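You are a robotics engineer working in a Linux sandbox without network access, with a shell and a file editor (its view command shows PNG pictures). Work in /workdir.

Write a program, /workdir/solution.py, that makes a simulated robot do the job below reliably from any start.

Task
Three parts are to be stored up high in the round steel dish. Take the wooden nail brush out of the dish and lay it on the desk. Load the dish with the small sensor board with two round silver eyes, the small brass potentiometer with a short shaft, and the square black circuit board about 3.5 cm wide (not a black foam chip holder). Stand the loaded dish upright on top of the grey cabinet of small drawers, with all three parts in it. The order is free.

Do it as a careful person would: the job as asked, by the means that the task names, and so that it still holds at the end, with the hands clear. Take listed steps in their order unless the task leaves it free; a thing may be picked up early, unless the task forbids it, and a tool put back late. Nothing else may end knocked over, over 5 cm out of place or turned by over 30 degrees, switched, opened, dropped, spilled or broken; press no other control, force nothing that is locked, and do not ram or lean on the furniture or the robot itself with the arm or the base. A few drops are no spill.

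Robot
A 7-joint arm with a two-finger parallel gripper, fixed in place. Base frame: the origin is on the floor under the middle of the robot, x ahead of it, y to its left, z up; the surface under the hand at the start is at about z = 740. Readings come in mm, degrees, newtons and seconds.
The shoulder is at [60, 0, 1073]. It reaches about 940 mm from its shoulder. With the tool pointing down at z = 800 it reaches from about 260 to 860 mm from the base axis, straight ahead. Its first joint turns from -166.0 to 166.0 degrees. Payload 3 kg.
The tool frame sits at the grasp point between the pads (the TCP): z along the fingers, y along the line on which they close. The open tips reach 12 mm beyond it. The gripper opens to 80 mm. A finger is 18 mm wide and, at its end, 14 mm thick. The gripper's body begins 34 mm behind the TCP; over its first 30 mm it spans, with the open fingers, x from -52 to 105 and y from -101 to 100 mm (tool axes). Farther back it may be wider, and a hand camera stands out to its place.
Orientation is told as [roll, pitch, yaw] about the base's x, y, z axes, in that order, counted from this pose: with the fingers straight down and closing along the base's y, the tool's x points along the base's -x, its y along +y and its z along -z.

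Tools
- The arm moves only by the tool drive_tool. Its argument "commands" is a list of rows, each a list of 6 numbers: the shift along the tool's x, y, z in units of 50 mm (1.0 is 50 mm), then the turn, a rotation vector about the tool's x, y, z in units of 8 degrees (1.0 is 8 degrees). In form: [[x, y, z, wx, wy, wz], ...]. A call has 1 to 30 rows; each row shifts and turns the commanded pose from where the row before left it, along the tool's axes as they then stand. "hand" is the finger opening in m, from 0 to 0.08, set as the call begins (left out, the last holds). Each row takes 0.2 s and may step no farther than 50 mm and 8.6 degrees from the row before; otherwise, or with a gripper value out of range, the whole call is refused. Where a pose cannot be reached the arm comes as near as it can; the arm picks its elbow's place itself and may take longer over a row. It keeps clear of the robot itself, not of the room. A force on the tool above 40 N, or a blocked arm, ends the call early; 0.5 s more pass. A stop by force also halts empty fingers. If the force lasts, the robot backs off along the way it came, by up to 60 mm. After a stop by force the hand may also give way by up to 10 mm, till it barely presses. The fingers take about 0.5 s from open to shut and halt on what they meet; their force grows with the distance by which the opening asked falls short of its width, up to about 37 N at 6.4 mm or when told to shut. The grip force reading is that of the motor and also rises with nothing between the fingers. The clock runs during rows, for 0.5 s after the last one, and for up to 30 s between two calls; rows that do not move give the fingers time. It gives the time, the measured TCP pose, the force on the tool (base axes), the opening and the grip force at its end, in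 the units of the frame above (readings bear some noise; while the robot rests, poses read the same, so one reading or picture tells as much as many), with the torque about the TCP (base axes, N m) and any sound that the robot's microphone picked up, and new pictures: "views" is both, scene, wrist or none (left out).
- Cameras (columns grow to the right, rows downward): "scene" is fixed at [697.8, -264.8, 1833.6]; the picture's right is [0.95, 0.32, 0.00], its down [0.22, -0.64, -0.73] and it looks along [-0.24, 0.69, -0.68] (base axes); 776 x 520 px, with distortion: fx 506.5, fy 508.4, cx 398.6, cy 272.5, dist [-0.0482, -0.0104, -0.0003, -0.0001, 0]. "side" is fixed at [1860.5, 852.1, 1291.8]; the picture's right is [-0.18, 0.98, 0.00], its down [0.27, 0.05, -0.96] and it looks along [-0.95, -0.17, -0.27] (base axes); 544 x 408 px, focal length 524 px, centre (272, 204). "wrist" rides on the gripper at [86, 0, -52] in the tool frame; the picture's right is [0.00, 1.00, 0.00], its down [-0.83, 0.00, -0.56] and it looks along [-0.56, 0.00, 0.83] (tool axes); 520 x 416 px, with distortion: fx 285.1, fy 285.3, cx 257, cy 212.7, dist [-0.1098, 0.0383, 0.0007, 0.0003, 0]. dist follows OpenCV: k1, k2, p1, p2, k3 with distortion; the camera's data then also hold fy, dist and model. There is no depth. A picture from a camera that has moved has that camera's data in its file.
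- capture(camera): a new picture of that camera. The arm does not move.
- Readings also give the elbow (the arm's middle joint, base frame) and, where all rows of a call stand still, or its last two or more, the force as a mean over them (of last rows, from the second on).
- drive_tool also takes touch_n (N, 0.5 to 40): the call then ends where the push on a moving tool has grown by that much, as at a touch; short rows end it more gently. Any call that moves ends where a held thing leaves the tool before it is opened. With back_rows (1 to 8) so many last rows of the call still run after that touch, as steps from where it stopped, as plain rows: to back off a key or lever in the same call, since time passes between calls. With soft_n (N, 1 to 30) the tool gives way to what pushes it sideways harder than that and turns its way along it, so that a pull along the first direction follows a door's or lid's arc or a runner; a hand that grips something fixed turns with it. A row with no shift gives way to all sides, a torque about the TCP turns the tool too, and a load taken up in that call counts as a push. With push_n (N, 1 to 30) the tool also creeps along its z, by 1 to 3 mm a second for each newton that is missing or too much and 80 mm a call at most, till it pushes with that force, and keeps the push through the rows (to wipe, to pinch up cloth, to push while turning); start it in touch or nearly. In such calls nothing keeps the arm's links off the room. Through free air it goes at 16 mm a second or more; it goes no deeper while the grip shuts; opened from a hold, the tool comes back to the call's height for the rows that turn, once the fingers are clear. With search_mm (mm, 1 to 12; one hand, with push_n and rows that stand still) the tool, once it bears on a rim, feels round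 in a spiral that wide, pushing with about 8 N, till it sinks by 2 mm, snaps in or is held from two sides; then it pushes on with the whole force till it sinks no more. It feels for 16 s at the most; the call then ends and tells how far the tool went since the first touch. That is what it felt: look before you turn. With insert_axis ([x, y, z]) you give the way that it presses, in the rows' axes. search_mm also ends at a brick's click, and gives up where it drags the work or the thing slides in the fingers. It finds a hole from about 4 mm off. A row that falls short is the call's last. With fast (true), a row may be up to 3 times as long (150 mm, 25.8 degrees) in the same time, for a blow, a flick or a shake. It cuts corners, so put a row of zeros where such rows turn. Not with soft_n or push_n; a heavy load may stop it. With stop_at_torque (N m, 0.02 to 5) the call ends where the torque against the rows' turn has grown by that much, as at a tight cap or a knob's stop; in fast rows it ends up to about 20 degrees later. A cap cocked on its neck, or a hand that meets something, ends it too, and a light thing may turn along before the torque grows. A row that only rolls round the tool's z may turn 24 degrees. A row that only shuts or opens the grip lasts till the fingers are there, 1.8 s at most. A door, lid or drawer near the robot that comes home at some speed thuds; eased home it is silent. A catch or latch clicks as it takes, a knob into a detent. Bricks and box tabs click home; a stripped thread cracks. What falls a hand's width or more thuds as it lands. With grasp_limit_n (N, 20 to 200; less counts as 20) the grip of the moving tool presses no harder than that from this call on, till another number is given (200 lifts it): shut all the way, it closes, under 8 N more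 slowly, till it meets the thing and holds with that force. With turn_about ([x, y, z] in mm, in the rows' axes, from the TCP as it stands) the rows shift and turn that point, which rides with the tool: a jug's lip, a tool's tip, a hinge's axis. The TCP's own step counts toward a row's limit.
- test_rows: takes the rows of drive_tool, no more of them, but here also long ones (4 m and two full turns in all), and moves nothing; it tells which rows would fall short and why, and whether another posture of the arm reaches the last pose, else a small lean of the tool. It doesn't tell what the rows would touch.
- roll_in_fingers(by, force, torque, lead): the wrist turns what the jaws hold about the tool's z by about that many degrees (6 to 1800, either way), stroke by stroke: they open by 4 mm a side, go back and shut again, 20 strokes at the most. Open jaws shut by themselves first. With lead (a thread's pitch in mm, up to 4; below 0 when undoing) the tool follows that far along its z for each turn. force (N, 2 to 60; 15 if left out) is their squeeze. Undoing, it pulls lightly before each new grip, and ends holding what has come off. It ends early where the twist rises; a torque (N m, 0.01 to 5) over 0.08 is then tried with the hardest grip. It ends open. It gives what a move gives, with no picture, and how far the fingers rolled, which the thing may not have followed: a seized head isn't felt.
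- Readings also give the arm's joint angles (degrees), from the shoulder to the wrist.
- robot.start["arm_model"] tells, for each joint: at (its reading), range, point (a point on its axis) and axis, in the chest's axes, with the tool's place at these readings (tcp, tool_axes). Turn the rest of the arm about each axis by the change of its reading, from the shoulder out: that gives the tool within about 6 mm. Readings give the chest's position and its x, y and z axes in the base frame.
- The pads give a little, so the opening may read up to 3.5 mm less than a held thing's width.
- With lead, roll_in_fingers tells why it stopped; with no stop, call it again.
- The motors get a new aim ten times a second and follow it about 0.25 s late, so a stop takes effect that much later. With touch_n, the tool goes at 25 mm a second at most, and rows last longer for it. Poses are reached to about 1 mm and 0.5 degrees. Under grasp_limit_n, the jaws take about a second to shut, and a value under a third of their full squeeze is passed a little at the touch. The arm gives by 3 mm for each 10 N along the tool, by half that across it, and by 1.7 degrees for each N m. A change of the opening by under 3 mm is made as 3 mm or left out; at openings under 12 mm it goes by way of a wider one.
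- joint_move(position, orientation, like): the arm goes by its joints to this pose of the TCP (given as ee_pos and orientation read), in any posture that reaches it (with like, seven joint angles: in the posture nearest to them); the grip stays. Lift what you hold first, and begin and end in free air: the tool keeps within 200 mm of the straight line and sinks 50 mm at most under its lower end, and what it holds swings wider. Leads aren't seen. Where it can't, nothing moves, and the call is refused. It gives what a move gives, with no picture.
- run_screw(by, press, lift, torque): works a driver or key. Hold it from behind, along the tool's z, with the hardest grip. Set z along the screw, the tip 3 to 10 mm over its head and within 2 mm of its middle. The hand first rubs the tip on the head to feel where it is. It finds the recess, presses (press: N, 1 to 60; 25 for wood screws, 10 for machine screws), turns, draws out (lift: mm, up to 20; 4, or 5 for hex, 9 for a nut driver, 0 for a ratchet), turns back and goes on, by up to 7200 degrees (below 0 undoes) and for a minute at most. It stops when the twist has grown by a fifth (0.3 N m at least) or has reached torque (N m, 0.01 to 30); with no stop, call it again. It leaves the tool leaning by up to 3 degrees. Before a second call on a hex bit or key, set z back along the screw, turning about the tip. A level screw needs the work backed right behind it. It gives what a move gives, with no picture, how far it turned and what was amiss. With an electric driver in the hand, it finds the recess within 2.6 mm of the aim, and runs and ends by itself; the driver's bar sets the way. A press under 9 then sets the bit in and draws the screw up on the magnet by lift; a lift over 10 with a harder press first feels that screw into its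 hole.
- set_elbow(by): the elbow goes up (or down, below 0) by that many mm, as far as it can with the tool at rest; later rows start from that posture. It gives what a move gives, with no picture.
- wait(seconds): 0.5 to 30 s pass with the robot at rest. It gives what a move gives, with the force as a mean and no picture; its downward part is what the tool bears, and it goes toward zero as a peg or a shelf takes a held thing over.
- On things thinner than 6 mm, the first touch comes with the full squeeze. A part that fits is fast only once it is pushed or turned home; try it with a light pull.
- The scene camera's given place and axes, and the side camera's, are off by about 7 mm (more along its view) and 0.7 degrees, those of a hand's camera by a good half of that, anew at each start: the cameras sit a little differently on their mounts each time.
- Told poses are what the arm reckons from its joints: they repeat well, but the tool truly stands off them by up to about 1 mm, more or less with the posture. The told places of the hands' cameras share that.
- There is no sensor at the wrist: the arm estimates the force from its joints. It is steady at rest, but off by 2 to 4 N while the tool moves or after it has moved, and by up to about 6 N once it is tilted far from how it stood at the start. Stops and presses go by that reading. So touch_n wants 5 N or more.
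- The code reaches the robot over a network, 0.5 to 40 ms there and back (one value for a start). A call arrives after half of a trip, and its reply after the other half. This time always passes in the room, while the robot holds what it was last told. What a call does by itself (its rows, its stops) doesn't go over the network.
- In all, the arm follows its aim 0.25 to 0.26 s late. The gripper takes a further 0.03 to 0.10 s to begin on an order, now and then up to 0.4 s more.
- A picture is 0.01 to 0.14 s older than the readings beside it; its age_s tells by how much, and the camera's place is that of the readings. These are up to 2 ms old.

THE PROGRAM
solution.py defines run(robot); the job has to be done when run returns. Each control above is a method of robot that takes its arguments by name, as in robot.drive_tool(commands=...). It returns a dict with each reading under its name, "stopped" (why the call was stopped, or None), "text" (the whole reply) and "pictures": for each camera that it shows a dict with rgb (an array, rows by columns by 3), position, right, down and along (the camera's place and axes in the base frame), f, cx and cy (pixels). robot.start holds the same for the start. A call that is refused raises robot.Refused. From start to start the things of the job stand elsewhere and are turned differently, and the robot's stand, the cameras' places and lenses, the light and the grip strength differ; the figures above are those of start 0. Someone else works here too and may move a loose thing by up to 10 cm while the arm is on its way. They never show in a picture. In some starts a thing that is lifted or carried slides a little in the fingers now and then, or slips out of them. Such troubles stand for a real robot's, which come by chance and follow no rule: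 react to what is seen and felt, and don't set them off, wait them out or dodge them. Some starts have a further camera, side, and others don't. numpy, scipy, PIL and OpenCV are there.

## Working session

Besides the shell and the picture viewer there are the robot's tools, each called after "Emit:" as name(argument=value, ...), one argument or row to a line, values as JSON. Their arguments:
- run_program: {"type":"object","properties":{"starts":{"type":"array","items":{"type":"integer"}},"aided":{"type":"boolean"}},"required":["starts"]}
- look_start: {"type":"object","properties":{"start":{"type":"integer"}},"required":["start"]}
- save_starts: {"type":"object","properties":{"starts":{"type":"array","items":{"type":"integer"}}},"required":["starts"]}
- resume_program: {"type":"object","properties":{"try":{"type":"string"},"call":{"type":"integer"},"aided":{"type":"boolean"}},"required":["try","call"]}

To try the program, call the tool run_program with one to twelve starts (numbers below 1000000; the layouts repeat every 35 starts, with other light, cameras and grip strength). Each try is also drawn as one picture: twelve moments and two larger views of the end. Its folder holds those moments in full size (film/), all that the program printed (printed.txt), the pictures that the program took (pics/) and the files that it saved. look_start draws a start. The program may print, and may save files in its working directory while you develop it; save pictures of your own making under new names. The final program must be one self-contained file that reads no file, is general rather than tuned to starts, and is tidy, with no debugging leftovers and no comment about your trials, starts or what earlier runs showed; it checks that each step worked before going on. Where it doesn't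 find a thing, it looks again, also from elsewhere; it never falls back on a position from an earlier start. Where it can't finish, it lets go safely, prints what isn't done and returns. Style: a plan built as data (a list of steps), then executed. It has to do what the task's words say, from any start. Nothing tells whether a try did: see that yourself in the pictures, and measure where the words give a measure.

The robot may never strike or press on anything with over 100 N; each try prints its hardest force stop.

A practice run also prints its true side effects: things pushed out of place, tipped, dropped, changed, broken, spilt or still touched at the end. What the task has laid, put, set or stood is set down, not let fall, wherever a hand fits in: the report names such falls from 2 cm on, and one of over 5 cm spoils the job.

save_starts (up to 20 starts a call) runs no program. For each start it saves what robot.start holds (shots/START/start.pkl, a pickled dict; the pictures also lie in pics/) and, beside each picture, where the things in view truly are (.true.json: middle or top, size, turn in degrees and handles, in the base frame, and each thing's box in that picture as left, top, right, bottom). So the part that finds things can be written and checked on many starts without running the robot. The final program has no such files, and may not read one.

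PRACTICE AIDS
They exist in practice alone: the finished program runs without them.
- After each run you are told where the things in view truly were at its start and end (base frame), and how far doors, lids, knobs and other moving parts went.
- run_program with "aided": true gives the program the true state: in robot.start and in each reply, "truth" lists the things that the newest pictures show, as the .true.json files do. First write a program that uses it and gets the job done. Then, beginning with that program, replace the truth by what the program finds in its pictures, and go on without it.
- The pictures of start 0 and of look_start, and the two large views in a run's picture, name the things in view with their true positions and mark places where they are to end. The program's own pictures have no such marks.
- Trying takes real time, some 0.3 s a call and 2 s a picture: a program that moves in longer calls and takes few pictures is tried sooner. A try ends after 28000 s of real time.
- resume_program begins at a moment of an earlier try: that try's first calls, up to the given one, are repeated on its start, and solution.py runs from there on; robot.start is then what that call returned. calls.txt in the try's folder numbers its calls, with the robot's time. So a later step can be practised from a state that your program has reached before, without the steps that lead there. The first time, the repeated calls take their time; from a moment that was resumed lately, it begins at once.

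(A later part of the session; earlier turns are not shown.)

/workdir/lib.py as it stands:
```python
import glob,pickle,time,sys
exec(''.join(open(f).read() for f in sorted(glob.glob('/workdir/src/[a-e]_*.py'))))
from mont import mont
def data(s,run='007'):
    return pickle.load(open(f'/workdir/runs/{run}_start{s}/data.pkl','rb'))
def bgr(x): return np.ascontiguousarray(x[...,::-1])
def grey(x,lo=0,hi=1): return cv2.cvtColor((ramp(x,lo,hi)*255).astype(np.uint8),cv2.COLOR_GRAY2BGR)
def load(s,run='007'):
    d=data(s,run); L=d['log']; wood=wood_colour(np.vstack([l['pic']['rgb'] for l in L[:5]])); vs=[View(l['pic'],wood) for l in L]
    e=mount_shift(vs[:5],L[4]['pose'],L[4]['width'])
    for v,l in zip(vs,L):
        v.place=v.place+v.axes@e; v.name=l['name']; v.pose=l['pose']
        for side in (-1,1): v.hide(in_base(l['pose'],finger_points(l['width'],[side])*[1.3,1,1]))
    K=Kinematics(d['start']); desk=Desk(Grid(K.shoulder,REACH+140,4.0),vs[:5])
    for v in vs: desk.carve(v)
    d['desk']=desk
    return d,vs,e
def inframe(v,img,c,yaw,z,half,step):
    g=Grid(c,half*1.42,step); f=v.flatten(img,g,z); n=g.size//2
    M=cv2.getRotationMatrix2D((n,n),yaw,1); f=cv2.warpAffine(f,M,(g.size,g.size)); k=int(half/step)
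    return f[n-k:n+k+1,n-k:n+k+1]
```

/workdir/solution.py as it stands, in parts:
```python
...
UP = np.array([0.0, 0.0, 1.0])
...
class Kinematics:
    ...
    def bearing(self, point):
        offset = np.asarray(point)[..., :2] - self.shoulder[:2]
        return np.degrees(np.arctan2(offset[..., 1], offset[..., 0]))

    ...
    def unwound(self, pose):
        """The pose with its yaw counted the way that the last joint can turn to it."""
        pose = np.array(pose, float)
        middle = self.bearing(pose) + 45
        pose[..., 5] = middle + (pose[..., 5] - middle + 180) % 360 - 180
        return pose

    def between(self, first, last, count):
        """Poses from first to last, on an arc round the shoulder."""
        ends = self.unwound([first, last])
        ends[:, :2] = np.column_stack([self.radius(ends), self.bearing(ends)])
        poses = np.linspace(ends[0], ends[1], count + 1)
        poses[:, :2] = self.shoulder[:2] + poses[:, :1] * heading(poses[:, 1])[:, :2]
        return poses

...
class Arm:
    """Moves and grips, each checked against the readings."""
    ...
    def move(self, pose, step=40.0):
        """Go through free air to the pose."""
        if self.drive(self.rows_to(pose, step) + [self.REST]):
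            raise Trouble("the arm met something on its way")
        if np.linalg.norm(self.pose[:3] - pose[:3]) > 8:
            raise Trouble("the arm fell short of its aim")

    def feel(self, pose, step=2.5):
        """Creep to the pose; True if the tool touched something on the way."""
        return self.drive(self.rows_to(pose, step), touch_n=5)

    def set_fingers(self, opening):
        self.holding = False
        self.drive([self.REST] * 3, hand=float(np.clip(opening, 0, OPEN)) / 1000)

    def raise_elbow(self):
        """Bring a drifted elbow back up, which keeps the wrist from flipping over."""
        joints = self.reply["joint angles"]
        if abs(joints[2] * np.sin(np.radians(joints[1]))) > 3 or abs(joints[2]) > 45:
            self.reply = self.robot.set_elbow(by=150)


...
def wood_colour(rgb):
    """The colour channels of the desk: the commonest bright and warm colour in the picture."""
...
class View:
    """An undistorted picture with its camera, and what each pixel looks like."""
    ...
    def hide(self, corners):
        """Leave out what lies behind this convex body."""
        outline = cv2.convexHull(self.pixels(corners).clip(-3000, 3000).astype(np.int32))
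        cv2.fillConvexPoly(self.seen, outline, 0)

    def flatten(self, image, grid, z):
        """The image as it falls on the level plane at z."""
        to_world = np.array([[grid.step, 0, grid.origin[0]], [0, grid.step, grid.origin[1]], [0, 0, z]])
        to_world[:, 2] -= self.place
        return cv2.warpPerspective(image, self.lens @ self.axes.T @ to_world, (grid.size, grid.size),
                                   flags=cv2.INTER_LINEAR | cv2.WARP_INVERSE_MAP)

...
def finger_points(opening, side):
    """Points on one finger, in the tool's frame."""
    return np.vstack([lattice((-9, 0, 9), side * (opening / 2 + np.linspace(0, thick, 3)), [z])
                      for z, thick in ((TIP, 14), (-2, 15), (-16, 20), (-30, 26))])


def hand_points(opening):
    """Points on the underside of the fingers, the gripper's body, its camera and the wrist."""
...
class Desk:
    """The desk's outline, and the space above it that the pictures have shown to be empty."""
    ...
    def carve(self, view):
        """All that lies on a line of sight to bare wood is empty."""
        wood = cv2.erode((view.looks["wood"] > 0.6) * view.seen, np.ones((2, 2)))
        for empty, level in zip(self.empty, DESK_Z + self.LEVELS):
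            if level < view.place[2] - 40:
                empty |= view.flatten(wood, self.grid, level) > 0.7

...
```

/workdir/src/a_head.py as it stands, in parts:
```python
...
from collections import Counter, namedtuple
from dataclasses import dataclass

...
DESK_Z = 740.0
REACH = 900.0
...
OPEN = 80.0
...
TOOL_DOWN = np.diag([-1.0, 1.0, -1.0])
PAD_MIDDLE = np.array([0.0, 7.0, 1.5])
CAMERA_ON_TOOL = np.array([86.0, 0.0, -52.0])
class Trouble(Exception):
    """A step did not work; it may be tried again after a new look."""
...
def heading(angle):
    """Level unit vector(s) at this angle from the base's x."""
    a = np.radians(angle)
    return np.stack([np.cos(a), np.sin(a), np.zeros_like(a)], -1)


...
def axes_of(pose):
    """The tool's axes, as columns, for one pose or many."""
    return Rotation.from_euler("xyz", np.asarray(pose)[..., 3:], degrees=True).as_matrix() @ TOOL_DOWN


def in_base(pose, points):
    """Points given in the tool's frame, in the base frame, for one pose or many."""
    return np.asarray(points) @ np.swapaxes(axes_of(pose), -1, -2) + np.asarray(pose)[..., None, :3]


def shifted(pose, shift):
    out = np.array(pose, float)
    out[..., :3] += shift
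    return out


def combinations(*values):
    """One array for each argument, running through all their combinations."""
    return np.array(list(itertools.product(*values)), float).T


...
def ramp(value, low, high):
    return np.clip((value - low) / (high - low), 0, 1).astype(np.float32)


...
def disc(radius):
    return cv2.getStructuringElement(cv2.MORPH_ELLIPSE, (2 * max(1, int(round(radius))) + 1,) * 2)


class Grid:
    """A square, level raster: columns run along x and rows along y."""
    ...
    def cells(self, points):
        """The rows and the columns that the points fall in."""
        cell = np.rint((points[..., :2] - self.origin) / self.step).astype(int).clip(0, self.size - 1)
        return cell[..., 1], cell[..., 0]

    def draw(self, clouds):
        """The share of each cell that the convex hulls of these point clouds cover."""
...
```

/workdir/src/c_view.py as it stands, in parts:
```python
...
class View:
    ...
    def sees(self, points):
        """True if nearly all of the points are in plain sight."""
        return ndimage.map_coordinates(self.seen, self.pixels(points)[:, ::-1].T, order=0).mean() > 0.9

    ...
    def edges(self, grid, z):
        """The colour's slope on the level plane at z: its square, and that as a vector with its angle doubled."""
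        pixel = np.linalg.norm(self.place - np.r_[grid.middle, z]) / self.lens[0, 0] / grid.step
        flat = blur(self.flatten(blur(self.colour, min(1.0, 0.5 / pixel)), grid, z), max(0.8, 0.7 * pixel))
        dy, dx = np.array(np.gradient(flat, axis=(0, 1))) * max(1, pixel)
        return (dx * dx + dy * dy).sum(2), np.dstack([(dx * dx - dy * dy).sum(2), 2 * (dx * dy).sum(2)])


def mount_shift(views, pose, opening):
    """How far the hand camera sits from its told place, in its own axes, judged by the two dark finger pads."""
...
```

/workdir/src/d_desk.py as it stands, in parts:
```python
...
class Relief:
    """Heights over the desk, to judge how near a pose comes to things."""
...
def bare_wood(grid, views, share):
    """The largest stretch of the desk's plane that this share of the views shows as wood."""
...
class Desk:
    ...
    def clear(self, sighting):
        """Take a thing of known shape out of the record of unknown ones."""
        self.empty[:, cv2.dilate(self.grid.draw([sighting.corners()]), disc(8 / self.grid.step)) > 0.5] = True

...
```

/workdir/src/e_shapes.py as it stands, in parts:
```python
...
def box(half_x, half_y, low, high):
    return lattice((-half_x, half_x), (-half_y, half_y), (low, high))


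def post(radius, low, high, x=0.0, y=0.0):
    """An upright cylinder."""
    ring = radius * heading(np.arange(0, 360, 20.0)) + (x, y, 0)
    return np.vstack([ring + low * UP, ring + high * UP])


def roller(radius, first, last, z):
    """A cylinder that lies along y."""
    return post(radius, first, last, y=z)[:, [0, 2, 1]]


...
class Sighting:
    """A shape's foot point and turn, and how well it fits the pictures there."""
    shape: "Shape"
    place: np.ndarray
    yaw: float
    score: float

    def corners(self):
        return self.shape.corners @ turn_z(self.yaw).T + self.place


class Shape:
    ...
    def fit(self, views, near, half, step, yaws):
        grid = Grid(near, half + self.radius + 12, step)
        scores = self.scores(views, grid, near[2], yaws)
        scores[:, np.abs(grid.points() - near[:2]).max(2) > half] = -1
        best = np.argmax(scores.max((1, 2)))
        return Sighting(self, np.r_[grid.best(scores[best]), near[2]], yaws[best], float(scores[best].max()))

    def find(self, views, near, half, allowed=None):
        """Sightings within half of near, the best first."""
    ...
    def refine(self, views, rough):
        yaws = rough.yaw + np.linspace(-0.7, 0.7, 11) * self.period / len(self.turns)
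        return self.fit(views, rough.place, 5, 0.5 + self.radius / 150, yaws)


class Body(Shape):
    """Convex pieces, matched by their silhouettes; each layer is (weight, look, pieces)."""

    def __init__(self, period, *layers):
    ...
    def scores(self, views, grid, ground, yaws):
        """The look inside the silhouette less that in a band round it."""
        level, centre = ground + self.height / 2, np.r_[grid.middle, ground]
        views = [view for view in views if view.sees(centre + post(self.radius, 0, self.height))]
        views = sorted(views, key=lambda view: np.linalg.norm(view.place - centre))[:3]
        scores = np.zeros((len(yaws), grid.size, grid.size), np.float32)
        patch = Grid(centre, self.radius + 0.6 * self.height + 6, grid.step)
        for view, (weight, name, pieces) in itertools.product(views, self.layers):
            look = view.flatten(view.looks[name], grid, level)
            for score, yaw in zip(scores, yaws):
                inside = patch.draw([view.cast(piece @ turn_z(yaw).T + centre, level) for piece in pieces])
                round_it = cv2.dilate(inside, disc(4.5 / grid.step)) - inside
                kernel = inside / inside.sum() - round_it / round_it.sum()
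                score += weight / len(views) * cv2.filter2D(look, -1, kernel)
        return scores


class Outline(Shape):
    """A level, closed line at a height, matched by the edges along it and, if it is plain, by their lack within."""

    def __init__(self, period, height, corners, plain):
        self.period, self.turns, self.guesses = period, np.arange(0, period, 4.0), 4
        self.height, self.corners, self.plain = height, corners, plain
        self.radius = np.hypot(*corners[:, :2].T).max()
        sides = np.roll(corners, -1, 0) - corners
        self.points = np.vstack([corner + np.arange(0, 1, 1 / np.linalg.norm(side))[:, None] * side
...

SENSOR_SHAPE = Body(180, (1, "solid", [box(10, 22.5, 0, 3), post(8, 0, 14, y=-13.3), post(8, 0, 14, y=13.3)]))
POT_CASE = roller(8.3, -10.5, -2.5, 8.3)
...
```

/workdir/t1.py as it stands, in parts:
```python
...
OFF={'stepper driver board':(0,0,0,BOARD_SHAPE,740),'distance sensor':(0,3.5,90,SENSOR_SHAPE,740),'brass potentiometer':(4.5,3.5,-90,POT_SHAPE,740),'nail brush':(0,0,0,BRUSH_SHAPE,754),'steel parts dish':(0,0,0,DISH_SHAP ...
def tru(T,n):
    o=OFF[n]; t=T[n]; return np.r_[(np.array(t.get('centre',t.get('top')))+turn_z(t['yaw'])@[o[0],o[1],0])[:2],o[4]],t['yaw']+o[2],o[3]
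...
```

View /workdir/v/a.png

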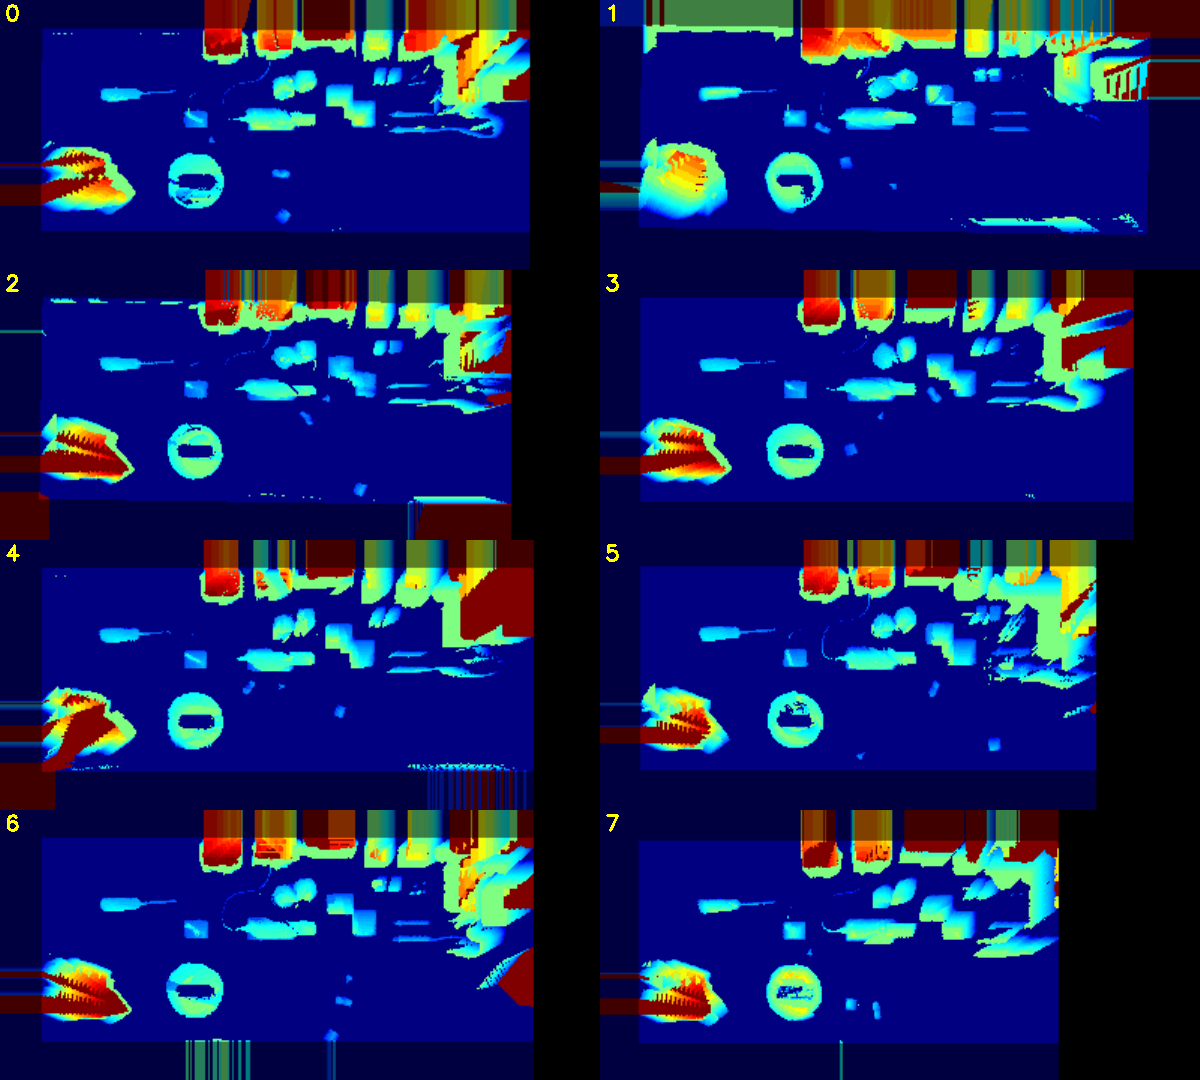

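```bash
cd /workdir && cat > t2.py <<'EOF'
from t1 import *
J=[];E=[];S=[];es=[]
for s in (7,32,8,34,16,1,11):
    d,vs,e=load(s); T=d['truth']; es.append(e)
    for n in list(OFF)[:3]+['steel parts dish']:
        p,y,sh=tru(T,n)
        for v in vs:
            if v.name.startswith(n):
                f=sh.fit([v],p,8,0.5,np.array([y]))
                ray=p+UP*sh.height*(1 if 'dish' in n else .4)-v.place
                J.append(np.array([[1,0,-ray[0]/ray[2]],[0,1,-ray[1]/ray[2]]])@v.axes); E.append((f.place-p)[:2]); S.append((s,'dish' in n))
J=np.array(J);E=np.array(E);S=np.array(S)
for m in (S[:,1]==0,S[:,1]==1):
    x=np.linalg.lstsq(J[m].reshape(-1,3),-E[m].ravel(),rcond=None)[0]
    R=E[m]+J[m]@x; print(x,E[m].mean(0),E[m].std(0),R.mean(0),R.std(0),np.abs(R).max())
    print('tool frame',v.axes@x@axes_of(v.pose))
for s,e in zip((7,32,8,34,16,1,11),es):
    m=(S[:,0]==s)&(S[:,1]==0); x=np.linalg.lstsq(J[m].reshape(-1,3),-E[m].ravel(),rcond=None)[0]; print(s,e.round(1),x.round(1))
EOF
python t2.py
```

```text
[0.27321949 1.18580676 2.12548217] [ 0.71774194 -1.22580645] [1.22349634 0.75496966] [ 0.04147593 -0.13173215] [0.96363161 0.71321403] 2.5163356524542433
tool frame [-2.17459273  0.27409402  1.09292266]
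[-0.83875039  1.63229206 -1.7110464 ] [ 0.23684211 -1.5       ] [1.88042843 2.64077341] [0.30754451 0.05497577] [1.6684675  2.24204947] 4.353784603531927
tool frame [-0.39020711 -0.83908811 -2.33221545]
7 [ 0.5  0.8 -7. ] [0.3 1.1 2.5]
32 [ -1.   1. -12.] [1.  0.7 4.8]
8 [  4.    2.5 -10.2] [0.3 1.3 6. ]
34 [-1.3  1.9 -6.5] [-1.   0.9  2.1]
16 [-3.5  3.  -9.2] [0.1 0.9 4.2]
1 [-2.2 -2.7 -3.9] [-0.2  0.9 -0.8]
11 [-5.3  0.1 -9. ] [1.4 1.8 1.7]
```

```bash
cd /workdir && python - <<'EOF'
s=open('/workdir/src/a_head.py').read()
s=s.replace("[0.0, 7.0, 1.5]","[0.0, 6.0, 1.5]")
s=s.replace("from dataclasses import dataclass","from dataclasses import dataclass, replace")
open('/workdir/src/a_head.py','w').write(s)
s=open('/workdir/src/e_shapes.py').read()
s=s.replace('''        views = [view for view in views if view.sees(centre + post(self.radius, 0, self.height))]
        views = sorted(views, key=lambda view: np.linalg.norm(view.place - centre))[:3]
        scores = np.zeros((len(yaws), grid.size, grid.size), np.float32)
''','''        views = [view for view in views if view.sees(centre + post(0.8 * self.radius, 0, self.height))]
        scores = np.zeros((len(yaws), grid.size, grid.size), np.float32)
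        if not views:
            return scores
        view = min(views, key=lambda view: np.linalg.norm(view.place - centre))
''')
s=s.replace("        for view, (weight, name, pieces) in itertools.product(views, self.layers):","        for weight, name, pieces in self.layers:")
s=s.replace("weight / len(views) * cv2","weight * cv2")
s=s.replace('''        """The look inside the silhouette less that in a band round it."""''','''        """In the nearest view: the look inside the silhouette less that in a band round it."""''')
s=s.replace('''        return self.fit(views, rough.place, 5, 0.5 + self.radius / 150, yaws)
''','''        return self.fit(views, rough.place, 5, 0.5 + self.radius / 150, yaws)

    def identify(self, views, rough):
        """The exact fit, with all doubts about a rough one settled."""
        return self.refine(views, rough)
''')
s=s.replace('''class Outline(Shape):''','''class Board(Body):
    """The nearly square circuit board, which is a little wider than the foam chip holders."""

    FOAM = Body(180, (1, "solid", [box(13, 17, 0, 8)]))

    def identify(self, views, rough):
        """Its rows of components run along its x; they tell its turn better than its sides do."""
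        turned = [replace(rough, yaw=rough.yaw + quarter) for quarter in (0, 90)]
        grid = Grid(rough.place, 12, 0.7)
        strength, direction = views[-1].edges(grid, rough.place[2] + 6)
        grain = (direction / (strength[..., None] + 0.1 ** 2)).mean((0, 1))
        best = max((self.refine(views, guess) for guess in turned),
                   key=lambda fit: fit.score - 0.5 * grain @ heading(2 * fit.yaw)[:2])
        foam = max(self.FOAM.refine(views, guess).score for guess in turned)
        return best if best.score > foam else replace(best, score=0.0)


class Outline(Shape):''')
i=s.index('SENSOR_SHAPE =')
s=s[:i]+'''# ---------------------------------------------------------------- the things of the job

@dataclass(frozen=True)
class Thing:
    """The fingers close along the shape's y, with their tips this high over its foot, onto one of these widths."""
    name: str
    shape: Shape
    least_score: float
    opening: float = 0.0
    tip_height: float = 0.0
    widths: tuple = ()
    area: float = 0.0


RIM_RADIUS, RIM_HEIGHT, FLOOR_RADIUS, FLOOR_HEIGHT, WALL_LEAN = 74.0, 42.0, 58.0, 14.0, 20.0
POT_CASE = roller(8.3, -10.5, -2.5, 8.3)
BRUSH_BACK = np.vstack([post(10, 22, 34, x, y) for x in (-37, 37) for y in (-8, 8)])

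CABINET = Thing("cabinet", Outline(180, 300, box(200, 80, 0, 0)[[0, 2, 6, 4]], plain=True), 0.42)
DISH = Thing("dish", Outline(1, RIM_HEIGHT, RIM_RADIUS * heading(np.arange(0, 360, 6.0)), plain=False), 0.55,
             opening=26, widths=(1, 8))
BRUSH = Thing("nail brush", Body(180, (1, "beech", [BRUSH_BACK])), 0.33, opening=56, tip_height=12, widths=(26, 42))
SENSOR = Thing("sensor board", Body(180, (1, "solid", [box(10, 22.5, 0, 3), post(8, 0, 14, y=-13.3),
                                                       post(8, 0, 14, y=13.3)])), 0.66,
               opening=60, tip_height=1.5, widths=(34, 48), area=900)
BOARD = Thing("black board", Board(180, (1, "solid", [box(16, 17, 0, 2), box(12, 9, 0, 8)])), 0.68,
              opening=50, tip_height=1.5, widths=(14, 37), area=1050)
POT = Thing("potentiometer", Body(360, (0.6, "solid", [POT_CASE, roller(3.3, -2.5, 10.5, 8)]),
                                  (0.4, "brass", [POT_CASE])), 0.48,
            opening=38, tip_height=2, widths=(6, 26), area=220)
PARTS = (SENSOR, BOARD, POT)
'''
open('/workdir/src/e_shapes.py','w').write(s)
EOF
cat > src/f_job.py <<'EOF'


# ---------------------------------------------------------------- looking and moving about

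class Workplace:
    """What is known of the desk and the things on it, and the way round them."""

    ABOVE_ALL = DESK_Z + 370
    BOWL = Grid((0, 0), 100, 2.0)

    def __init__(self, robot):
        self.robot, self.arm = robot, Arm(robot)
        self.model = self.arm.model
        self.grid = Grid(self.model.shoulder, REACH + 140, 4.0)
        self.wood = self.mount = self.desk = None
        self.overview, self.recent = [], []
        self.known = {}
        self.cover = np.zeros((self.BOWL.size, self.BOWL.size), bool)
        self.load_points = np.zeros((0, 3))

    def reliefs(self, without=None):
        """The desk with all that stands on it, and the dish with what lies in it."""
        if not self.desk:
            return []
        heights = self.desk.heights()
        for thing, sighting in self.known.items():
            if thing not in (without, DISH):
                top = sighting.place[2] + thing.shape.height - DESK_Z
                heights = np.maximum(heights, top * (self.grid.draw([sighting.corners()]) > 0.3))
        if DISH not in self.known:
            return [Relief(self.grid, heights)]
        place, radius = self.known[DISH].place, np.linalg.norm(self.BOWL.points(), axis=2)
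        wall = (radius > FLOOR_RADIUS) & (radius < RIM_RADIUS + 2) & (without is not DISH)
        bowl = np.maximum(self.cover * (FLOOR_HEIGHT + 15), wall * RIM_HEIGHT * ramp(radius, 44, RIM_RADIUS - 4))
        return [Relief(self.grid, heights), Relief(Grid(place, 100, self.BOWL.step), bowl)]

    def crowding(self, poses, opening, reliefs):
        held = self.load_points if self.arm.holding else np.zeros((0, 3))
        points = in_base(poses, np.vstack([hand_points(opening), held]))
        return sum((relief.crowding(points) for relief in reliefs), np.zeros(len(poses)))

    def routes(self, goal):
        """Ways to the goal: straight, or over the top at some height, there also drawn in to an easy radius."""
        ends = np.array([self.arm.pose, goal])
        yield [goal]
        radius = self.model.radius(ends)[:, None]
        for rise, (least, most) in itertools.product((0, 30, 80, 180, 300), ((0, 2000), (420, 720), (480, 600))):
            over = ends.copy()
            over[:, 2] = min(ends[:, 2].max() + rise, max(ends[:, 2].max(), self.ABOVE_ALL + 20))
            over[:, :2] += (ends[:, :2] - self.model.shoulder[:2]) * (radius.clip(least, most) / radius - 1)
            yield [*over, goal]

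    def route_to(self, goal, reliefs):
        """The clearest and shortest way that the arm can follow, or None."""
        best, least = None, np.inf
        for route in self.routes(goal):
            legs = zip([self.arm.pose] + route, route)
            poses = np.vstack([self.model.between(a, b, 2 + int(np.abs(b - a).max() / 15)) for a, b in legs])
            length = np.linalg.norm(np.diff(poses[:, :3], axis=0), axis=1).sum()
            cost = length / 100 + self.crowding(shifted(poses, -10 * UP), self.arm.width, reliefs).sum()
            if cost < least:
                strain = self.model.strain(poses, slack=4)
                if cost + strain.max() < least:
                    best, least = route, cost + strain.max()
        return best

    def go_to_best(self, poses, costs, step=40.0):
        """Travel to the cheapest of the poses that there is a way to, and give its index."""
        self.arm.raise_elbow()
        reliefs = self.reliefs()
        for index in np.argsort(costs)[:8]:
            route = np.isfinite(costs[index]) and self.route_to(self.model.unwound(poses[index]), reliefs)
            if route:
                for pose in route:
                    self.arm.move(pose, step)
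                return index
        raise Trouble("the arm has no way there")

    def go_to_view(self, target, distance, lowest=DESK_Z, turn=None, steep=0.1):
        """Bring the hand camera over the target, as steeply as it goes, and not to where it has just been."""
        turns, pitch, aim, scale = combinations(range(-90, 181, 18), range(-30, 31, 6), (22, 34), (0.8, 1, 1.25))
        poses = np.zeros((len(turns), 6))
        poses[:, 4], poses[:, 5] = pitch, self.model.bearing(target) + turns
        axes, aim = axes_of(poses), np.radians(aim)
        ray = axes[..., 2] * np.cos(aim)[:, None] - axes[..., 0] * np.sin(aim)[:, None]
        camera = target - distance * scale[:, None] * ray
        poses[:, :3] = camera - axes @ CAMERA_ON_TOOL
        costs = self.model.strain(poses) + np.where(poses[:, 2] < lowest, np.inf, 4 * np.abs(scale - 1))
        costs += steep * np.degrees(np.arccos(-ray[:, 2].clip(-1, 1)))
        costs += np.abs(poses[:, 5] - self.arm.pose[5]) / 100 if turn is None else np.abs(turns - turn) / 30
        costs += self.crowding(shifted(poses, -25 * UP), OPEN, self.reliefs())
        for view in self.recent[-2:]:
            costs += 3 * (1 - ramp(np.linalg.norm(camera - view.place, axis=1), 0, 0.3 * distance))
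        self.go_to_best(poses, costs)

    def picture(self):
        return self.robot.capture(camera="wrist")["pictures"]["wrist"], self.arm.pose, self.arm.width

    def view_from(self, picture, pose, opening):
        view = View(picture, self.wood)
        view.place = view.place + view.axes @ self.mount
        for side in (-1, 1):
            view.hide(in_base(pose, finger_points(opening, [side]) * (1.4, 1, 1)))
        if self.arm.holding:
            view.hide(in_base(pose, self.load_points))
        return view

    def look(self):
        self.recent = self.recent[-1:] + [self.view_from(*self.picture())]
        self.desk.carve(self.recent[-1])
        return self.recent[-1:]

    def survey(self):
        """Take pictures of all of the desk that is within reach, from above everything on it."""
        first_sight = [View(self.robot.start["pictures"][name]) for name in ("scene", "wrist")]
        spots = self.grid.points()[self.desk.core if self.desk else bare_wood(self.grid, first_sight, 0.3)]
        spots = spots[self.model.radius(spots) < REACH]
        spots = spots[np.argsort(self.model.bearing(spots))]
        count = 8 if self.desk else 6
        spots = kmeans2(spots, spots[(2 * np.arange(count) + 1) * len(spots) // (2 * count)], minit="matrix")[0]
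        pictures = []
        for spot, turn in zip(spots[np.argsort(-self.model.bearing(spots))], itertools.cycle((-20, 60, 10, 90))):
            self.go_to_view(np.r_[spot, DESK_Z], 470, self.ABOVE_ALL, turn)
            pictures.append(self.picture())
        if not self.desk:
            self.wood = wood_colour(np.vstack([picture["rgb"] for picture, _, _ in pictures]))
            self.mount = mount_shift([View(picture, self.wood) for picture, _, _ in pictures], *pictures[-1][1:])
        self.overview = [self.view_from(*picture) for picture in pictures]
        self.desk = Desk(self.grid, self.overview)
        for view in self.overview:
            self.desk.carve(view)
        for sighting in self.known.values():
            self.desk.clear(sighting)

    def note(self, thing, sighting):
        self.known[thing] = sighting
        self.desk.clear(sighting)

    def spot(self, thing, views, near, half):
        """The thing's sighting within half of near, or None."""
        found = [thing.shape.identify(views, rough) for rough in thing.shape.find(views, near, half)[:2]]
        return max((fit for fit in found if fit.score >= thing.least_score), key=lambda fit: fit.score, default=None)

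    def inspect(self, thing, place):
        """Look for the thing round about a place, from close by and from farther off; True if it is there."""
        close = 175 + 1.4 * thing.shape.radius
        for distance in (close, close + 120):
            self.go_to_view(place + thing.shape.height * UP, distance)
            sighting = self.spot(thing, self.look(), place, 130)
            if sighting and (distance > close or np.linalg.norm(sighting.place - place) > 45):
                self.go_to_view(sighting.place + thing.shape.height * UP, close)
                sighting = self.spot(thing, self.look(), sighting.place, 130)
            if sighting:
                self.note(thing, sighting)
                return True
        return False

    def guesses(self, thing):
        """Places where the overview shows something like the thing, the likeliest first."""
        beyond = 140 if thing is CABINET else 12
        views = self.overview + [View(self.robot.capture(camera="scene")["pictures"]["scene"])] * (thing is CABINET)
        found = thing.shape.find(views, np.r_[self.grid.middle, DESK_Z], REACH + 80, lambda points: (
            (self.model.radius(points) < REACH + 80) & (self.desk.away[self.grid.cells(points)] < beyond)))
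        return [sighting.place for sighting in found[:4] if sighting.score > 0.55 * thing.least_score]

    def locate(self, thing):
        """Find the thing on the desk: where it last was, where the overview suggests, or by a new overview."""
        if thing in self.known and self.inspect(thing, np.r_[self.known[thing].place[:2], DESK_Z]):
            return
        for again in (False, True):
            if again:
                self.survey()
            if any(self.inspect(thing, place) for place in self.guesses(thing)):
                return
        raise Trouble(f"the {thing.name} is not to be seen")

    def confirm(self, thing):
        """A last look from where the hand is; gives how far the thing lies from where it was expected."""
        before, views = self.known[thing], self.look()
        rough = thing.shape.fit(views, before.place, 10, 2.0, before.yaw + np.arange(-12, 13, 6.0))
        now = thing.shape.refine(views, rough)
        if now.score < 0.9 * thing.least_score or np.linalg.norm(now.place - before.place) > 8:
            raise Trouble(f"the {thing.name} is no longer where it was")
        self.note(thing, now)
        return now.place - before.place

    def measure_cover(self):
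        """Mark what lies on the smooth floor of the dish, in the newest picture, and give its area."""
        place = self.known[DISH].place
        strength, _ = self.recent[-1].edges(Grid(place, 100, self.BOWL.step), place[2] + FLOOR_HEIGHT + 4)
        floor = np.linalg.norm(self.BOWL.points(), axis=2) < FLOOR_RADIUS - 7
        marked = ndimage.binary_fill_holes(ndimage.binary_closing((strength > 0.12 ** 2) & floor, disc(1)))
        self.cover = ndimage.binary_opening(marked, disc(2))
        return self.cover.sum() * self.BOWL.step ** 2


# ---------------------------------------------------------------- the job

def backed_off(poses, distance):
    return shifted(poses, -distance * axes_of(poses)[..., 2])


class Job(Workplace):
    """The steps of the plan. Each raises Trouble if it did not work, and can then be begun again."""

    HOVER = 58.0

    def __init__(self, robot):
        super().__init__(robot)
        self.done, self.handled = set(), set()
        self.covered = 0.0
        self.grasp = None

    def grasps(self, thing):
        """Poses that take hold of the thing, and their costs."""
        sighting = self.known[thing]
        if thing is DISH:
            side, sign = combinations(range(0, 360, 10), (-1, 1))
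            places = sighting.place + (RIM_RADIUS - 3.7) * heading(side) + (RIM_HEIGHT - 7.5) * UP
            poses = np.column_stack([places, -sign * WALL_LEAN, 0 * side, side - 90 * sign])
            shelving = {roll: self.shelf_poses(roll)[1].min() for roll in np.unique(poses[:, 3])}
            costs = np.array([shelving[roll] for roll in poses[:, 3]])
        else:
            turn, pitch = combinations((0, 180), range(-20, 21, 5))
            poses = np.column_stack([np.tile(sighting.place, (len(turn), 1)), 0 * turn, pitch, sighting.yaw + turn])
            poses = backed_off(poses, 8)
            poses[:, 2] += thing.tip_height + sighting.place[2] - in_base(poses, finger_points(0))[..., 2].min(1)
            costs = np.abs(pitch) / 10
        costs += self.model.strain(poses) + self.model.strain(backed_off(poses, self.HOVER))
        return poses, costs + self.crowding(poses, thing.opening, self.reliefs(without=thing))

    def pick_up(self, thing):
        poses, costs = self.grasps(thing)
        self.arm.set_fingers(thing.opening)
        grasp = poses[self.go_to_best(backed_off(poses, self.HOVER), costs)]
        grasp = shifted(grasp, self.confirm(thing))
        self.arm.move(backed_off(grasp, self.HOVER - 10))
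        if self.arm.feel(grasp) and self.arm.pose[2] > grasp[2] + 4:
            raise Trouble(f"the hand met something over the {thing.name}")
        self.handled.add(thing)
        self.arm.set_fingers(0)
        if not thing.widths[0] < self.arm.width < thing.widths[1]:
            self.let_go(thing.opening)
            raise Trouble(f"the fingers missed the {thing.name}")
        self.grasp, self.taken = self.arm.pose, self.known.pop(thing)
        corners = (self.taken.corners() - self.grasp[:3]) @ axes_of(self.grasp)
        self.load_points = np.vstack([corners, (corners + corners.mean(0)) / 2])
        self.arm.holding = True
        self.arm.move(shifted(self.grasp, 45 * UP), step=12)

    def let_go(self, opening):
        self.arm.set_fingers(opening)
        self.arm.move(backed_off(self.arm.pose, self.HOVER), step=12)

    def resting_poses(self, places, yaws):
        """Poses that stand the held thing's foot point on these places, as level as it was taken."""
        turn = Rotation.from_euler("z", (yaws - self.grasp[5])[:, None], degrees=True)
        return np.column_stack([places + turn.apply(self.grasp[:3] - self.taken.place),
                                np.tile(self.grasp[3:5], (len(yaws), 1)), yaws])

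    def set_down(self, pose, opening):
        """Lower the held thing until it rests, and let go of it."""
        self.arm.move(np.r_[pose[:2], self.arm.pose[2], pose[3:]])
        if not self.arm.feel(shifted(pose, -12 * UP)) or self.arm.pose[2] > pose[2] + 20:
            raise Trouble("it did not come to rest where it should")
        self.let_go(opening)

    def shelf_poses(self, roll):
        """Poses that stand the dish, held by its rim with this roll, on the cabinet, and their costs."""
        cabinet = self.known[CABINET]
        along, yaw = combinations(range(-100, 101, 20), range(0, 360, 10))
        places = cabinet.place + along[:, None] * heading(cabinet.yaw) + CABINET.shape.height * UP
        places += (RIM_RADIUS - 3.7) * heading(yaw - 90 * np.sign(roll)) + (RIM_HEIGHT - 7.5) * UP
        poses = np.column_stack([places, np.full(len(yaw), roll), 0 * yaw, yaw])
        return poses, self.model.strain(poses) + self.model.strain(shifted(poses, 40 * UP)) + np.abs(along) / 100

    def find_cabinet(self, cabinet):
        for place in self.guesses(cabinet):
            views = []
            for distance in (380, 460):
                self.go_to_view(place + cabinet.shape.height * UP, distance, self.ABOVE_ALL + 20, steep=0.05)
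                views += self.look()
            sighting = self.spot(cabinet, views, place, 150)
            if sighting:
                return self.note(cabinet, sighting)
        self.survey()
        raise Trouble("the cabinet is not to be seen")

    def unload(self, brush):
        if not self.arm.holding:
            self.locate(DISH)
            inside = self.spot(brush, self.recent[-1:], self.known[DISH].place + FLOOR_HEIGHT * UP, 40)
            self.note(brush, inside) if inside else self.locate(brush)
            self.pick_up(brush)
        reliefs, dish = self.reliefs(), self.known[DISH].place
        free = ndimage.distance_transform_edt(~np.isfinite(reliefs[0].layers[0][0]) & self.desk.core) * self.grid.step
        free = np.minimum(free, np.linalg.norm(self.grid.points() - dish[:2], axis=2) - RIM_RADIUS - 25)
        merit = (np.minimum(free, 120) / 15 - np.linalg.norm(self.grid.points() - dish[:2], axis=2) / 300)[::5, ::5]
        usable = (self.desk.middle & (free > 55))[::5, ::5]
        spots = np.repeat(self.grid.points()[::5, ::5][usable], 12, 0)
        places = np.column_stack([spots, np.full(len(spots), DESK_Z)])
        poses = self.resting_poses(places, np.arange(len(spots)) * 30.0)
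        costs = self.model.strain(poses) + self.crowding(poses, brush.opening, reliefs)
        costs += np.abs(self.model.unwound(poses)[:, 5] - self.arm.pose[5]) / 150 - np.repeat(merit[usable], 12)
        index = self.go_to_best(shifted(poses, 45 * UP), costs)
        view, under = self.look()[0], Grid(places[index], 50, 2.0)
        if view.flatten(view.looks["solid"] * view.seen, under, DESK_Z).mean() > 0.06:
            self.desk.empty[:, self.grid.draw([under.points().reshape(-1, 2)]) > 0.5] = False
            raise Trouble("something lies where the brush was to go")
        self.set_down(poses[index], brush.opening)
        self.known[brush] = replace(self.taken, place=places[index], yaw=poses[index, 5])
        self.confirm(brush)

    def in_dish(self, part):
        """True if the dish holds about so much more than it did as the part would add."""
        self.locate(DISH)
        area = self.measure_cover()
        if part not in self.handled or area < self.covered + 0.4 * part.area:
            self.covered = self.covered if part in self.handled else area
            return False
        self.covered = area
        return True

    def load(self, part):
        if self.arm.holding:
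            self.locate(DISH)
        elif self.in_dish(part):
            return
        else:
            self.locate(part)
            self.pick_up(part)
        rims, rim_costs = self.grasps(DISH)
        x, y, yaw = combinations(range(-36, 37, 6), range(-36, 37, 6), range(0, 360, 20))
        places = self.known[DISH].place + np.column_stack([x, y, np.full(len(x), FLOOR_HEIGHT)])
        poses, opening = self.resting_poses(places, yaw), self.arm.width + 10
        costs = self.model.strain(poses) + self.crowding(poses, opening, self.reliefs())
        costs += np.abs(self.model.unwound(poses)[:, 5] - self.arm.pose[5]) / 150
        costs -= np.linalg.norm(places[:, :2] - rims[np.argmin(rim_costs), :2], axis=1) / 15
        pose = poses[self.go_to_best(shifted(poses, 48 * UP), costs)]
        self.set_down(shifted(pose, self.confirm(DISH)), opening)
        if not self.in_dish(part):
            raise Trouble(f"the {part.name} is not to be seen in the dish")

    def shelve(self, dish):
        if not self.arm.holding:
            self.locate(dish)
            self.pick_up(dish)
        poses, costs = self.shelf_poses(np.sign(self.grasp[3]) * WALL_LEAN)
        pose = poses[self.go_to_best(shifted(poses, 40 * UP), costs, step=25)]
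        self.set_down(pose, dish.opening)
        top = self.known[CABINET].place + CABINET.shape.height * UP
        if not self.spot(dish, self.look(), top, 130):
            raise Trouble("the dish is not to be seen on the cabinet")

    def recover(self):
        self.arm.move(shifted(self.arm.pose, 30 * UP))


Step = namedtuple("Step", "words action thing")
PLAN = [
    Step("survey the desk", lambda job, _: job.survey(), None),
    Step("find the cabinet", Job.find_cabinet, CABINET),
    Step("lay the nail brush on the desk", Job.unload, BRUSH),
    *(Step(f"put the {part.name} in the dish", Job.load, part) for part in PARTS),
    Step("stand the dish on the cabinet", Job.shelve, DISH),
]
TRIES = 5


def run(robot):
    job, failures = Job(robot), Counter()
    while left := [step for step in PLAN if step.thing not in job.done]:
        step = left[0]
        try:
            step.action(job, step.thing)
            job.done.add(step.thing)
        except (Trouble, robot.Refused) as trouble:
            print(f"Trying to {step.words}: {trouble}.")
            failures[step] += 1
            job.recover()
            if failures[step] == TRIES:
                print("Not done: " + "; ".join(step.words for step in left) + ".")
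                return
    print("Done: the brush lies on the desk and the loaded dish stands on the cabinet.")
EOF
cat > debug.py <<'EOF'


# ---- development logging (not part of the final program)
import pickle, time
_LOG, _REC = [], []
def _say(job, *a): _LOG.append('%6.1f ' % job.arm.reply['t'] + ' '.join(str(x) for x in a))
def _r(x, n=0): return np.round(x, n).tolist() if n else np.rint(x).astype(int).tolist()
def _wrap(cls, name, fmt):
    f = getattr(cls, name)
    def g(self, *a, **k):
        try: out = f(self, *a, **k)
        except Exception as e:
            _say(_J[0], name, 'RAISED', repr(e)); raise
        m = fmt(self, out, *a, **k)
        if m: _say(_J[0], name, m)
        return out
    setattr(cls, name, g)
_J = []
_S = lambda s: None if s is None else (_r(s.place), round(float(s.yaw)), round(s.score, 2))
_wrap(Workplace, 'spot', lambda j, o, t, *a: f'{t.name} {_S(o)}')
_wrap(Workplace, 'confirm', lambda j, o, t: f'{t.name} {_r(o,1)} {_S(j.known[t])}')
_wrap(Workplace, 'guesses', lambda j, o, t: f'{t.name} {[_r(p[:2]) for p in o]}')
_wrap(Workplace, 'measure_cover', lambda j, o: (_REC.append(('cover', len(_PICS) - 1, j.known[DISH].place, j.cover)), f'{o}')[1])
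_wrap(Workplace, 'go_to_best', lambda j, o, p, c, **k: f'{_r(j.arm.pose)} cost {c[o]:.1f} q {_r(j.arm.reply["joint angles"])}')
_wrap(Workplace, 'route_to', lambda j, o, *a: 'NONE' if o is None else f'via {[_r(p[:3]) for p in o[:-1]]}' if len(o) > 1 else '')
_wrap(Workplace, 'survey', lambda j, o: f'mount {_r(j.mount,1)}')
_wrap(Arm, 'feel', lambda a, o, p: f'{o} at {_r(a.pose[:3],1)} aim {_r(p[:3],1)} F {a.reply["ft_force"]} w {a.width}')
_wrap(Arm, 'set_fingers', lambda a, o, w: f'{w:.0f} -> {a.width}')
_wrap(Arm, 'move', lambda *a, **k: '')
_PICS = []
_wrap(Workplace, 'picture', lambda j, o: (_PICS.append((o, j.arm.holding)), f'#{len(_PICS)-1}')[1])
_init = Job.__init__
def _init2(self, robot): _init(self, robot); _J.append(self)
Job.__init__ = _init2
_run = run
def run(robot):
    t = time.process_time()
    try: _run(robot)
    finally:
        j = _J[0]; _LOG.append('cpu %.0f' % (time.process_time() - t))
        open('log.txt', 'w').write('\n'.join(_LOG) + '\n')
        pickle.dump(dict(pics=_PICS, rec=_REC, wood=j.wood, mount=j.mount, start=dict(robot.start)), open('data.pkl', 'wb'))
EOF
cat > mk.sh <<'EOF'
#!/bin/sh
cd /workdir; cat src/[a-z]_*.py $1 > solution.py; python -c "import solution" && wc -l solution.py
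EOF
chmod +x mk.sh; ./mk.sh debug.py
```

```text
1049 solution.py
```

Emit:
run_program(
  starts=[8],
)

```text
start 8: the program ran to its end; ended at 199 s after 84 calls; force stops 0; side effects: none; picture: runs/008_start8/film.png
truly, at the start (base frame, mm): nail brush middle [340.0, -200.0, 771.0], turned -90.0 degrees; electronics desk top [450.0, -480.0, 740.0], turned -90.0 degrees; distance sensor middle [430.0, -499.0, 747.0], turned 36.0 degrees; parts dish top [340.0, -200.0, 754.0], turned -90.0 degrees; brass potentiometer middle [483.0, -549.0, 748.0], turned 94.0 degrees; stepper driver board middle [238.0, -639.0, 744.0], turned -113.0 degrees; steel parts dish middle [340.0, -200.0, 761.0], turned -90.0 degrees; small parts cabinet top top [835.0, 10.0, 1040.0], turned -90.0 degrees
truly, at the end (base frame, mm): nail brush middle [319.0, -416.0, 757.0], turned -91.0 degrees; electronics desk top [450.0, -480.0, 740.0], turned -90.0 degrees; distance sensor middle [430.0, -499.0, 747.0], turned 36.0 degrees; parts dish top [340.0, -200.0, 754.0], turned -90.0 degrees; brass potentiometer middle [483.0, -549.0, 748.0], turned 94.0 degrees; stepper driver board middle [238.0, -639.0, 744.0], turned -113.0 degrees; steel parts dish middle [340.0, -200.0, 761.0], turned -90.0 degrees; small parts cabinet top top [835.0, 10.0, 1040.0], turned -90.0 degrees; soldering iron middle [506.0, -414.0, 780.0], turned -90.0 degrees; iron stand middle [505.0, -428.0, 763.0], turned -90.0 degrees; driver chip middle [234.0, -633.0, 747.0], turned -113.0 degrees; tin of brass wool middle [590.0, -435.0, 755.0], turned -90.0 degrees; iron cord middle [583.0, -325.0, 751.0]; LED lamp board middle [505.0, -200.0, 749.0], turned -90.0 degrees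; green rechargeable cell middle [496.0, -650.0, 748.0], turned -90.0 degrees; supply lead plug middle [513.0, -181.0, 768.0], turned -90.0 degrees
truly, parts that move: top second small parts cabinet drawer slides from 0 (shut) to 125 (open) mm: 0 at the start, 0 to 0 on the way, 0 at the end; top left small parts cabinet drawer slides from 0 (shut) to 125 (open) mm: 0 at the start, 0 to 0 on the way, 0 at the end; top third small parts cabinet drawer slides from 0 (shut) to 125 (open) mm: 0 at the start, 0 to 0 on the way, 0 at the end; top right small parts cabinet drawer slides from 0 (shut) to 125 (open) mm: 0 at the start, 0 to 0 on the way, 0 at the end; second right small parts cabinet drawer slides from 0 (shut) to 125 (open) mm: 0 at the start, 0 to 0 on the way, 0 at the end; heat dial turns from 0 (shut) to 270 (open) degrees: 0 at the start, 0 to 0 on the way, 0 at the end; station power key slides from 0 (shut) to 2 (open) mm: -0 at the start, -0 to -0 on the way, -0 at the end; second second small parts cabinet drawer slides from 0 (shut) to 125 (open) mm: 0 at the start, 0 to 0 on the way, 0 at the end
Trying to lay the nail brush on the desk: the nail brush is no longer where it was.
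Trying to lay the nail brush on the desk: the nail brush is no longer where it was.
Trying to lay the nail brush on the desk: the nail brush is no longer where it was.
Trying to lay the nail brush on the desk: the nail brush is no longer where it was.
Trying to lay the nail brush on the desk: the nail brush is no longer where it was.
Not done: lay the nail brush on the desk; put the sensor board in the dish; put the black board in the dish; put the potentiometer in the dish; stand the dish on the cabinet.
```

```bash
cd /workdir && wc -l src/* && head -70 runs/008_start8/log.txt | cut -c1-170; tail -1 runs/008_start8/log.txt; ls runs/008_start8/pics | head -30 | tr '\n' ' '
```

```text
  108 src/a_head.py
  138 src/b_arm.py
  106 src/c_view.py
   85 src/d_desk.py
  186 src/e_shapes.py
  384 src/f_job.py
 1007 total
   6.8 go_to_best [674, 90, 1128, 0, 24, -8] cost 0.3 q [7, 30, -1, 65, 6, 108, 14]
   6.8 picture #0
  10.0 go_to_best [366, 11, 1128, 0, 24, 45] cost 0.4 q [10, -33, 1, 140, -13, 93, -33]
  10.0 picture #1
  13.5 go_to_best [664, -207, 1128, 0, 24, -3] cost 0.5 q [-10, 36, -12, 56, 0, 111, -18]
  13.5 picture #2
  18.0 go_to_best [621, -499, 1127, 0, 24, 61] cost 0.8 q [-30, 38, -10, 58, -18, 81, -96]
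  18.0 picture #3
  24.5 go_to_best [347, -462, 1127, 0, 24, -74] cost 0.3 q [-34, 15, -30, 90, 11, 100, 9]
  24.5 picture #4
  29.6 go_to_best [396, -661, 1128, 0, 24, 40] cost 1.8 q [-46, 36, -17, 63, -14, 79, -97]
  29.6 picture #5
  29.6 survey mount [3.7, 3.2, -8.3]
  29.6 guesses cabinet [[354, 298], [832, 36]]
  60.3 go_to_best [403, 349, 1338, 0, 24, 45] cost 0.2 q [35, 14, 14, 57, -3, 133, 2]
  60.3 picture #6
  63.8 go_to_best [311, 255, 1405, 0, 18, 45] cost 0.8 q [31, -12, 11, 78, 2, 132, -2]
  63.8 picture #7
  63.8 spot cabinet None
  81.8 go_to_best [765, 56, 1337, 0, 24, 165] cost 1.3 q [4, 20, 4, 60, -11, 78, -157]
  81.8 picture #8
  84.2 go_to_best [722, 66, 1408, 0, 30, 165] cost 1.6 q [5, 11, 4, 64, -13, 78, -156]
  84.2 picture #9
  84.2 spot cabinet ([837, 13, 740], 90, 0.66)
  84.2 guesses dish [[340, -200], [378, 104], [344, 82]]
 103.6 go_to_best [379, -144, 977, 0, 24, 54] cost 1.3 q [-9, -22, -6, 156, -29, 59, -51]
 103.6 picture #10
 103.6 spot dish ([343, -199, 740], 1, 0.83)
 103.6 spot nail brush ([340, -201, 754], 91, 0.71)
 106.6 set_fingers 56 -> 56.0
 109.5 go_to_best [341, -213, 837, 0, -10, 91] cost 1.5 q [8, 1, -45, 160, 19, 27, -146]
 109.5 picture #11
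 109.5 confirm nail brush [0.0, -3.2, 0.0] ([340, -204, 754], 89, 0.89)
 116.2 feel False at [340.1, -205.8, 778.7] aim [340.3, -205.5, 779.4] F [-0.1, -1.3, 1.0] w 56.0
 117.5 set_fingers 0 -> 35.8
 123.9 go_to_best [320, -422, 810, 0, -10, 90] cost -7.0 q [-17, 30, -40, 129, 38, 43, -177]
 123.9 picture #12
 130.5 feel True at [319.4, -421.7, 764.6] aim [319.8, -421.5, 752.7] F [0.8, -0.5, 1.0] w 35.8
 131.8 set_fingers 56 -> 55.7
 133.8 picture #13
 133.8 confirm RAISED Trouble('the nail brush is no longer where it was')
 139.9 go_to_best [382, -144, 978, 0, 24, 55] cost 0.6 q [0, -22, -15, 155, -32, 60, -48]
 139.9 picture #14
 139.9 spot dish ([343, -199, 740], 0, 0.8)
 139.9 spot nail brush None
 145.0 go_to_best [363, -369, 935, 0, 24, 50] cost 0.2 q [-13, 1, -32, 141, -36, 42, -67]
 145.0 picture #15
 145.0 spot nail brush ([320, -417, 740], 89, 0.54)
 147.0 set_fingers 56 -> 55.7
 149.7 go_to_best [320, -417, 821, 0, 0, 89] cost 0.1 q [-44, 18, -13, 138, 11, 24, -155]
 149.7 picture #16
 149.7 confirm RAISED Trouble('the nail brush is no longer where it was')
 155.4 go_to_best [383, -143, 977, 0, 24, 55] cost 0.6 q [-18, -21, 3, 156, -26, 57, -53]
 155.4 picture #17
 155.4 spot dish ([343, -199, 740], 0, 0.81)
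 155.4 spot nail brush None
 159.9 go_to_best [362, -368, 932, 0, 24, 50] cost 0.2 q [-32, 1, -13, 141, -37, 42, -66]
 159.9 picture #18
 159.9 spot nail brush ([319, -417, 740], 89, 0.55)
 161.9 set_fingers 56 -> 55.7
 164.7 go_to_best [319, -416, 822, 0, 0, 89] cost 0.1 q [-56, 18, -2, 139, 2, 24, -149]
 164.7 picture #19
 164.7 confirm RAISED Trouble('the nail brush is no longer where it was')
 169.6 go_to_best [381, -143, 977, 0, 24, 55] cost 0.6 q [-34, -23, 19, 156, -19, 55, -59]
 169.6 picture #20
 169.6 spot dish ([343, -199, 740], 0, 0.8)
 169.6 spot nail brush None
 175.3 go_to_best [361, -366, 933, 0, 24, 50] cost 0.3 q [-49, 1, 4, 141, -37, 42, -66]
 175.3 picture #21
 175.3 spot nail brush ([319, -417, 740], 89, 0.54)
cpu 88
000_scene.json 000_scene.png 000_side.json 000_side.png 000_wrist.json 000_wrist.png 004_wrist.json 004_wrist.png 006_wrist.json 006_wrist.png 009_wrist.json 009_wrist.png 012_wrist.json 012_wrist.png 017_wrist.json 017_wrist.png 021_wrist.json 021_wrist.png 022_scene.json 022_scene.png 028_wrist.json 028_wrist.png 031_wrist.json 031_wrist.png 034_wrist.json 034_wrist.png 036_wrist.json 036_wrist.png 037_scene.json 037_scene.png 
```

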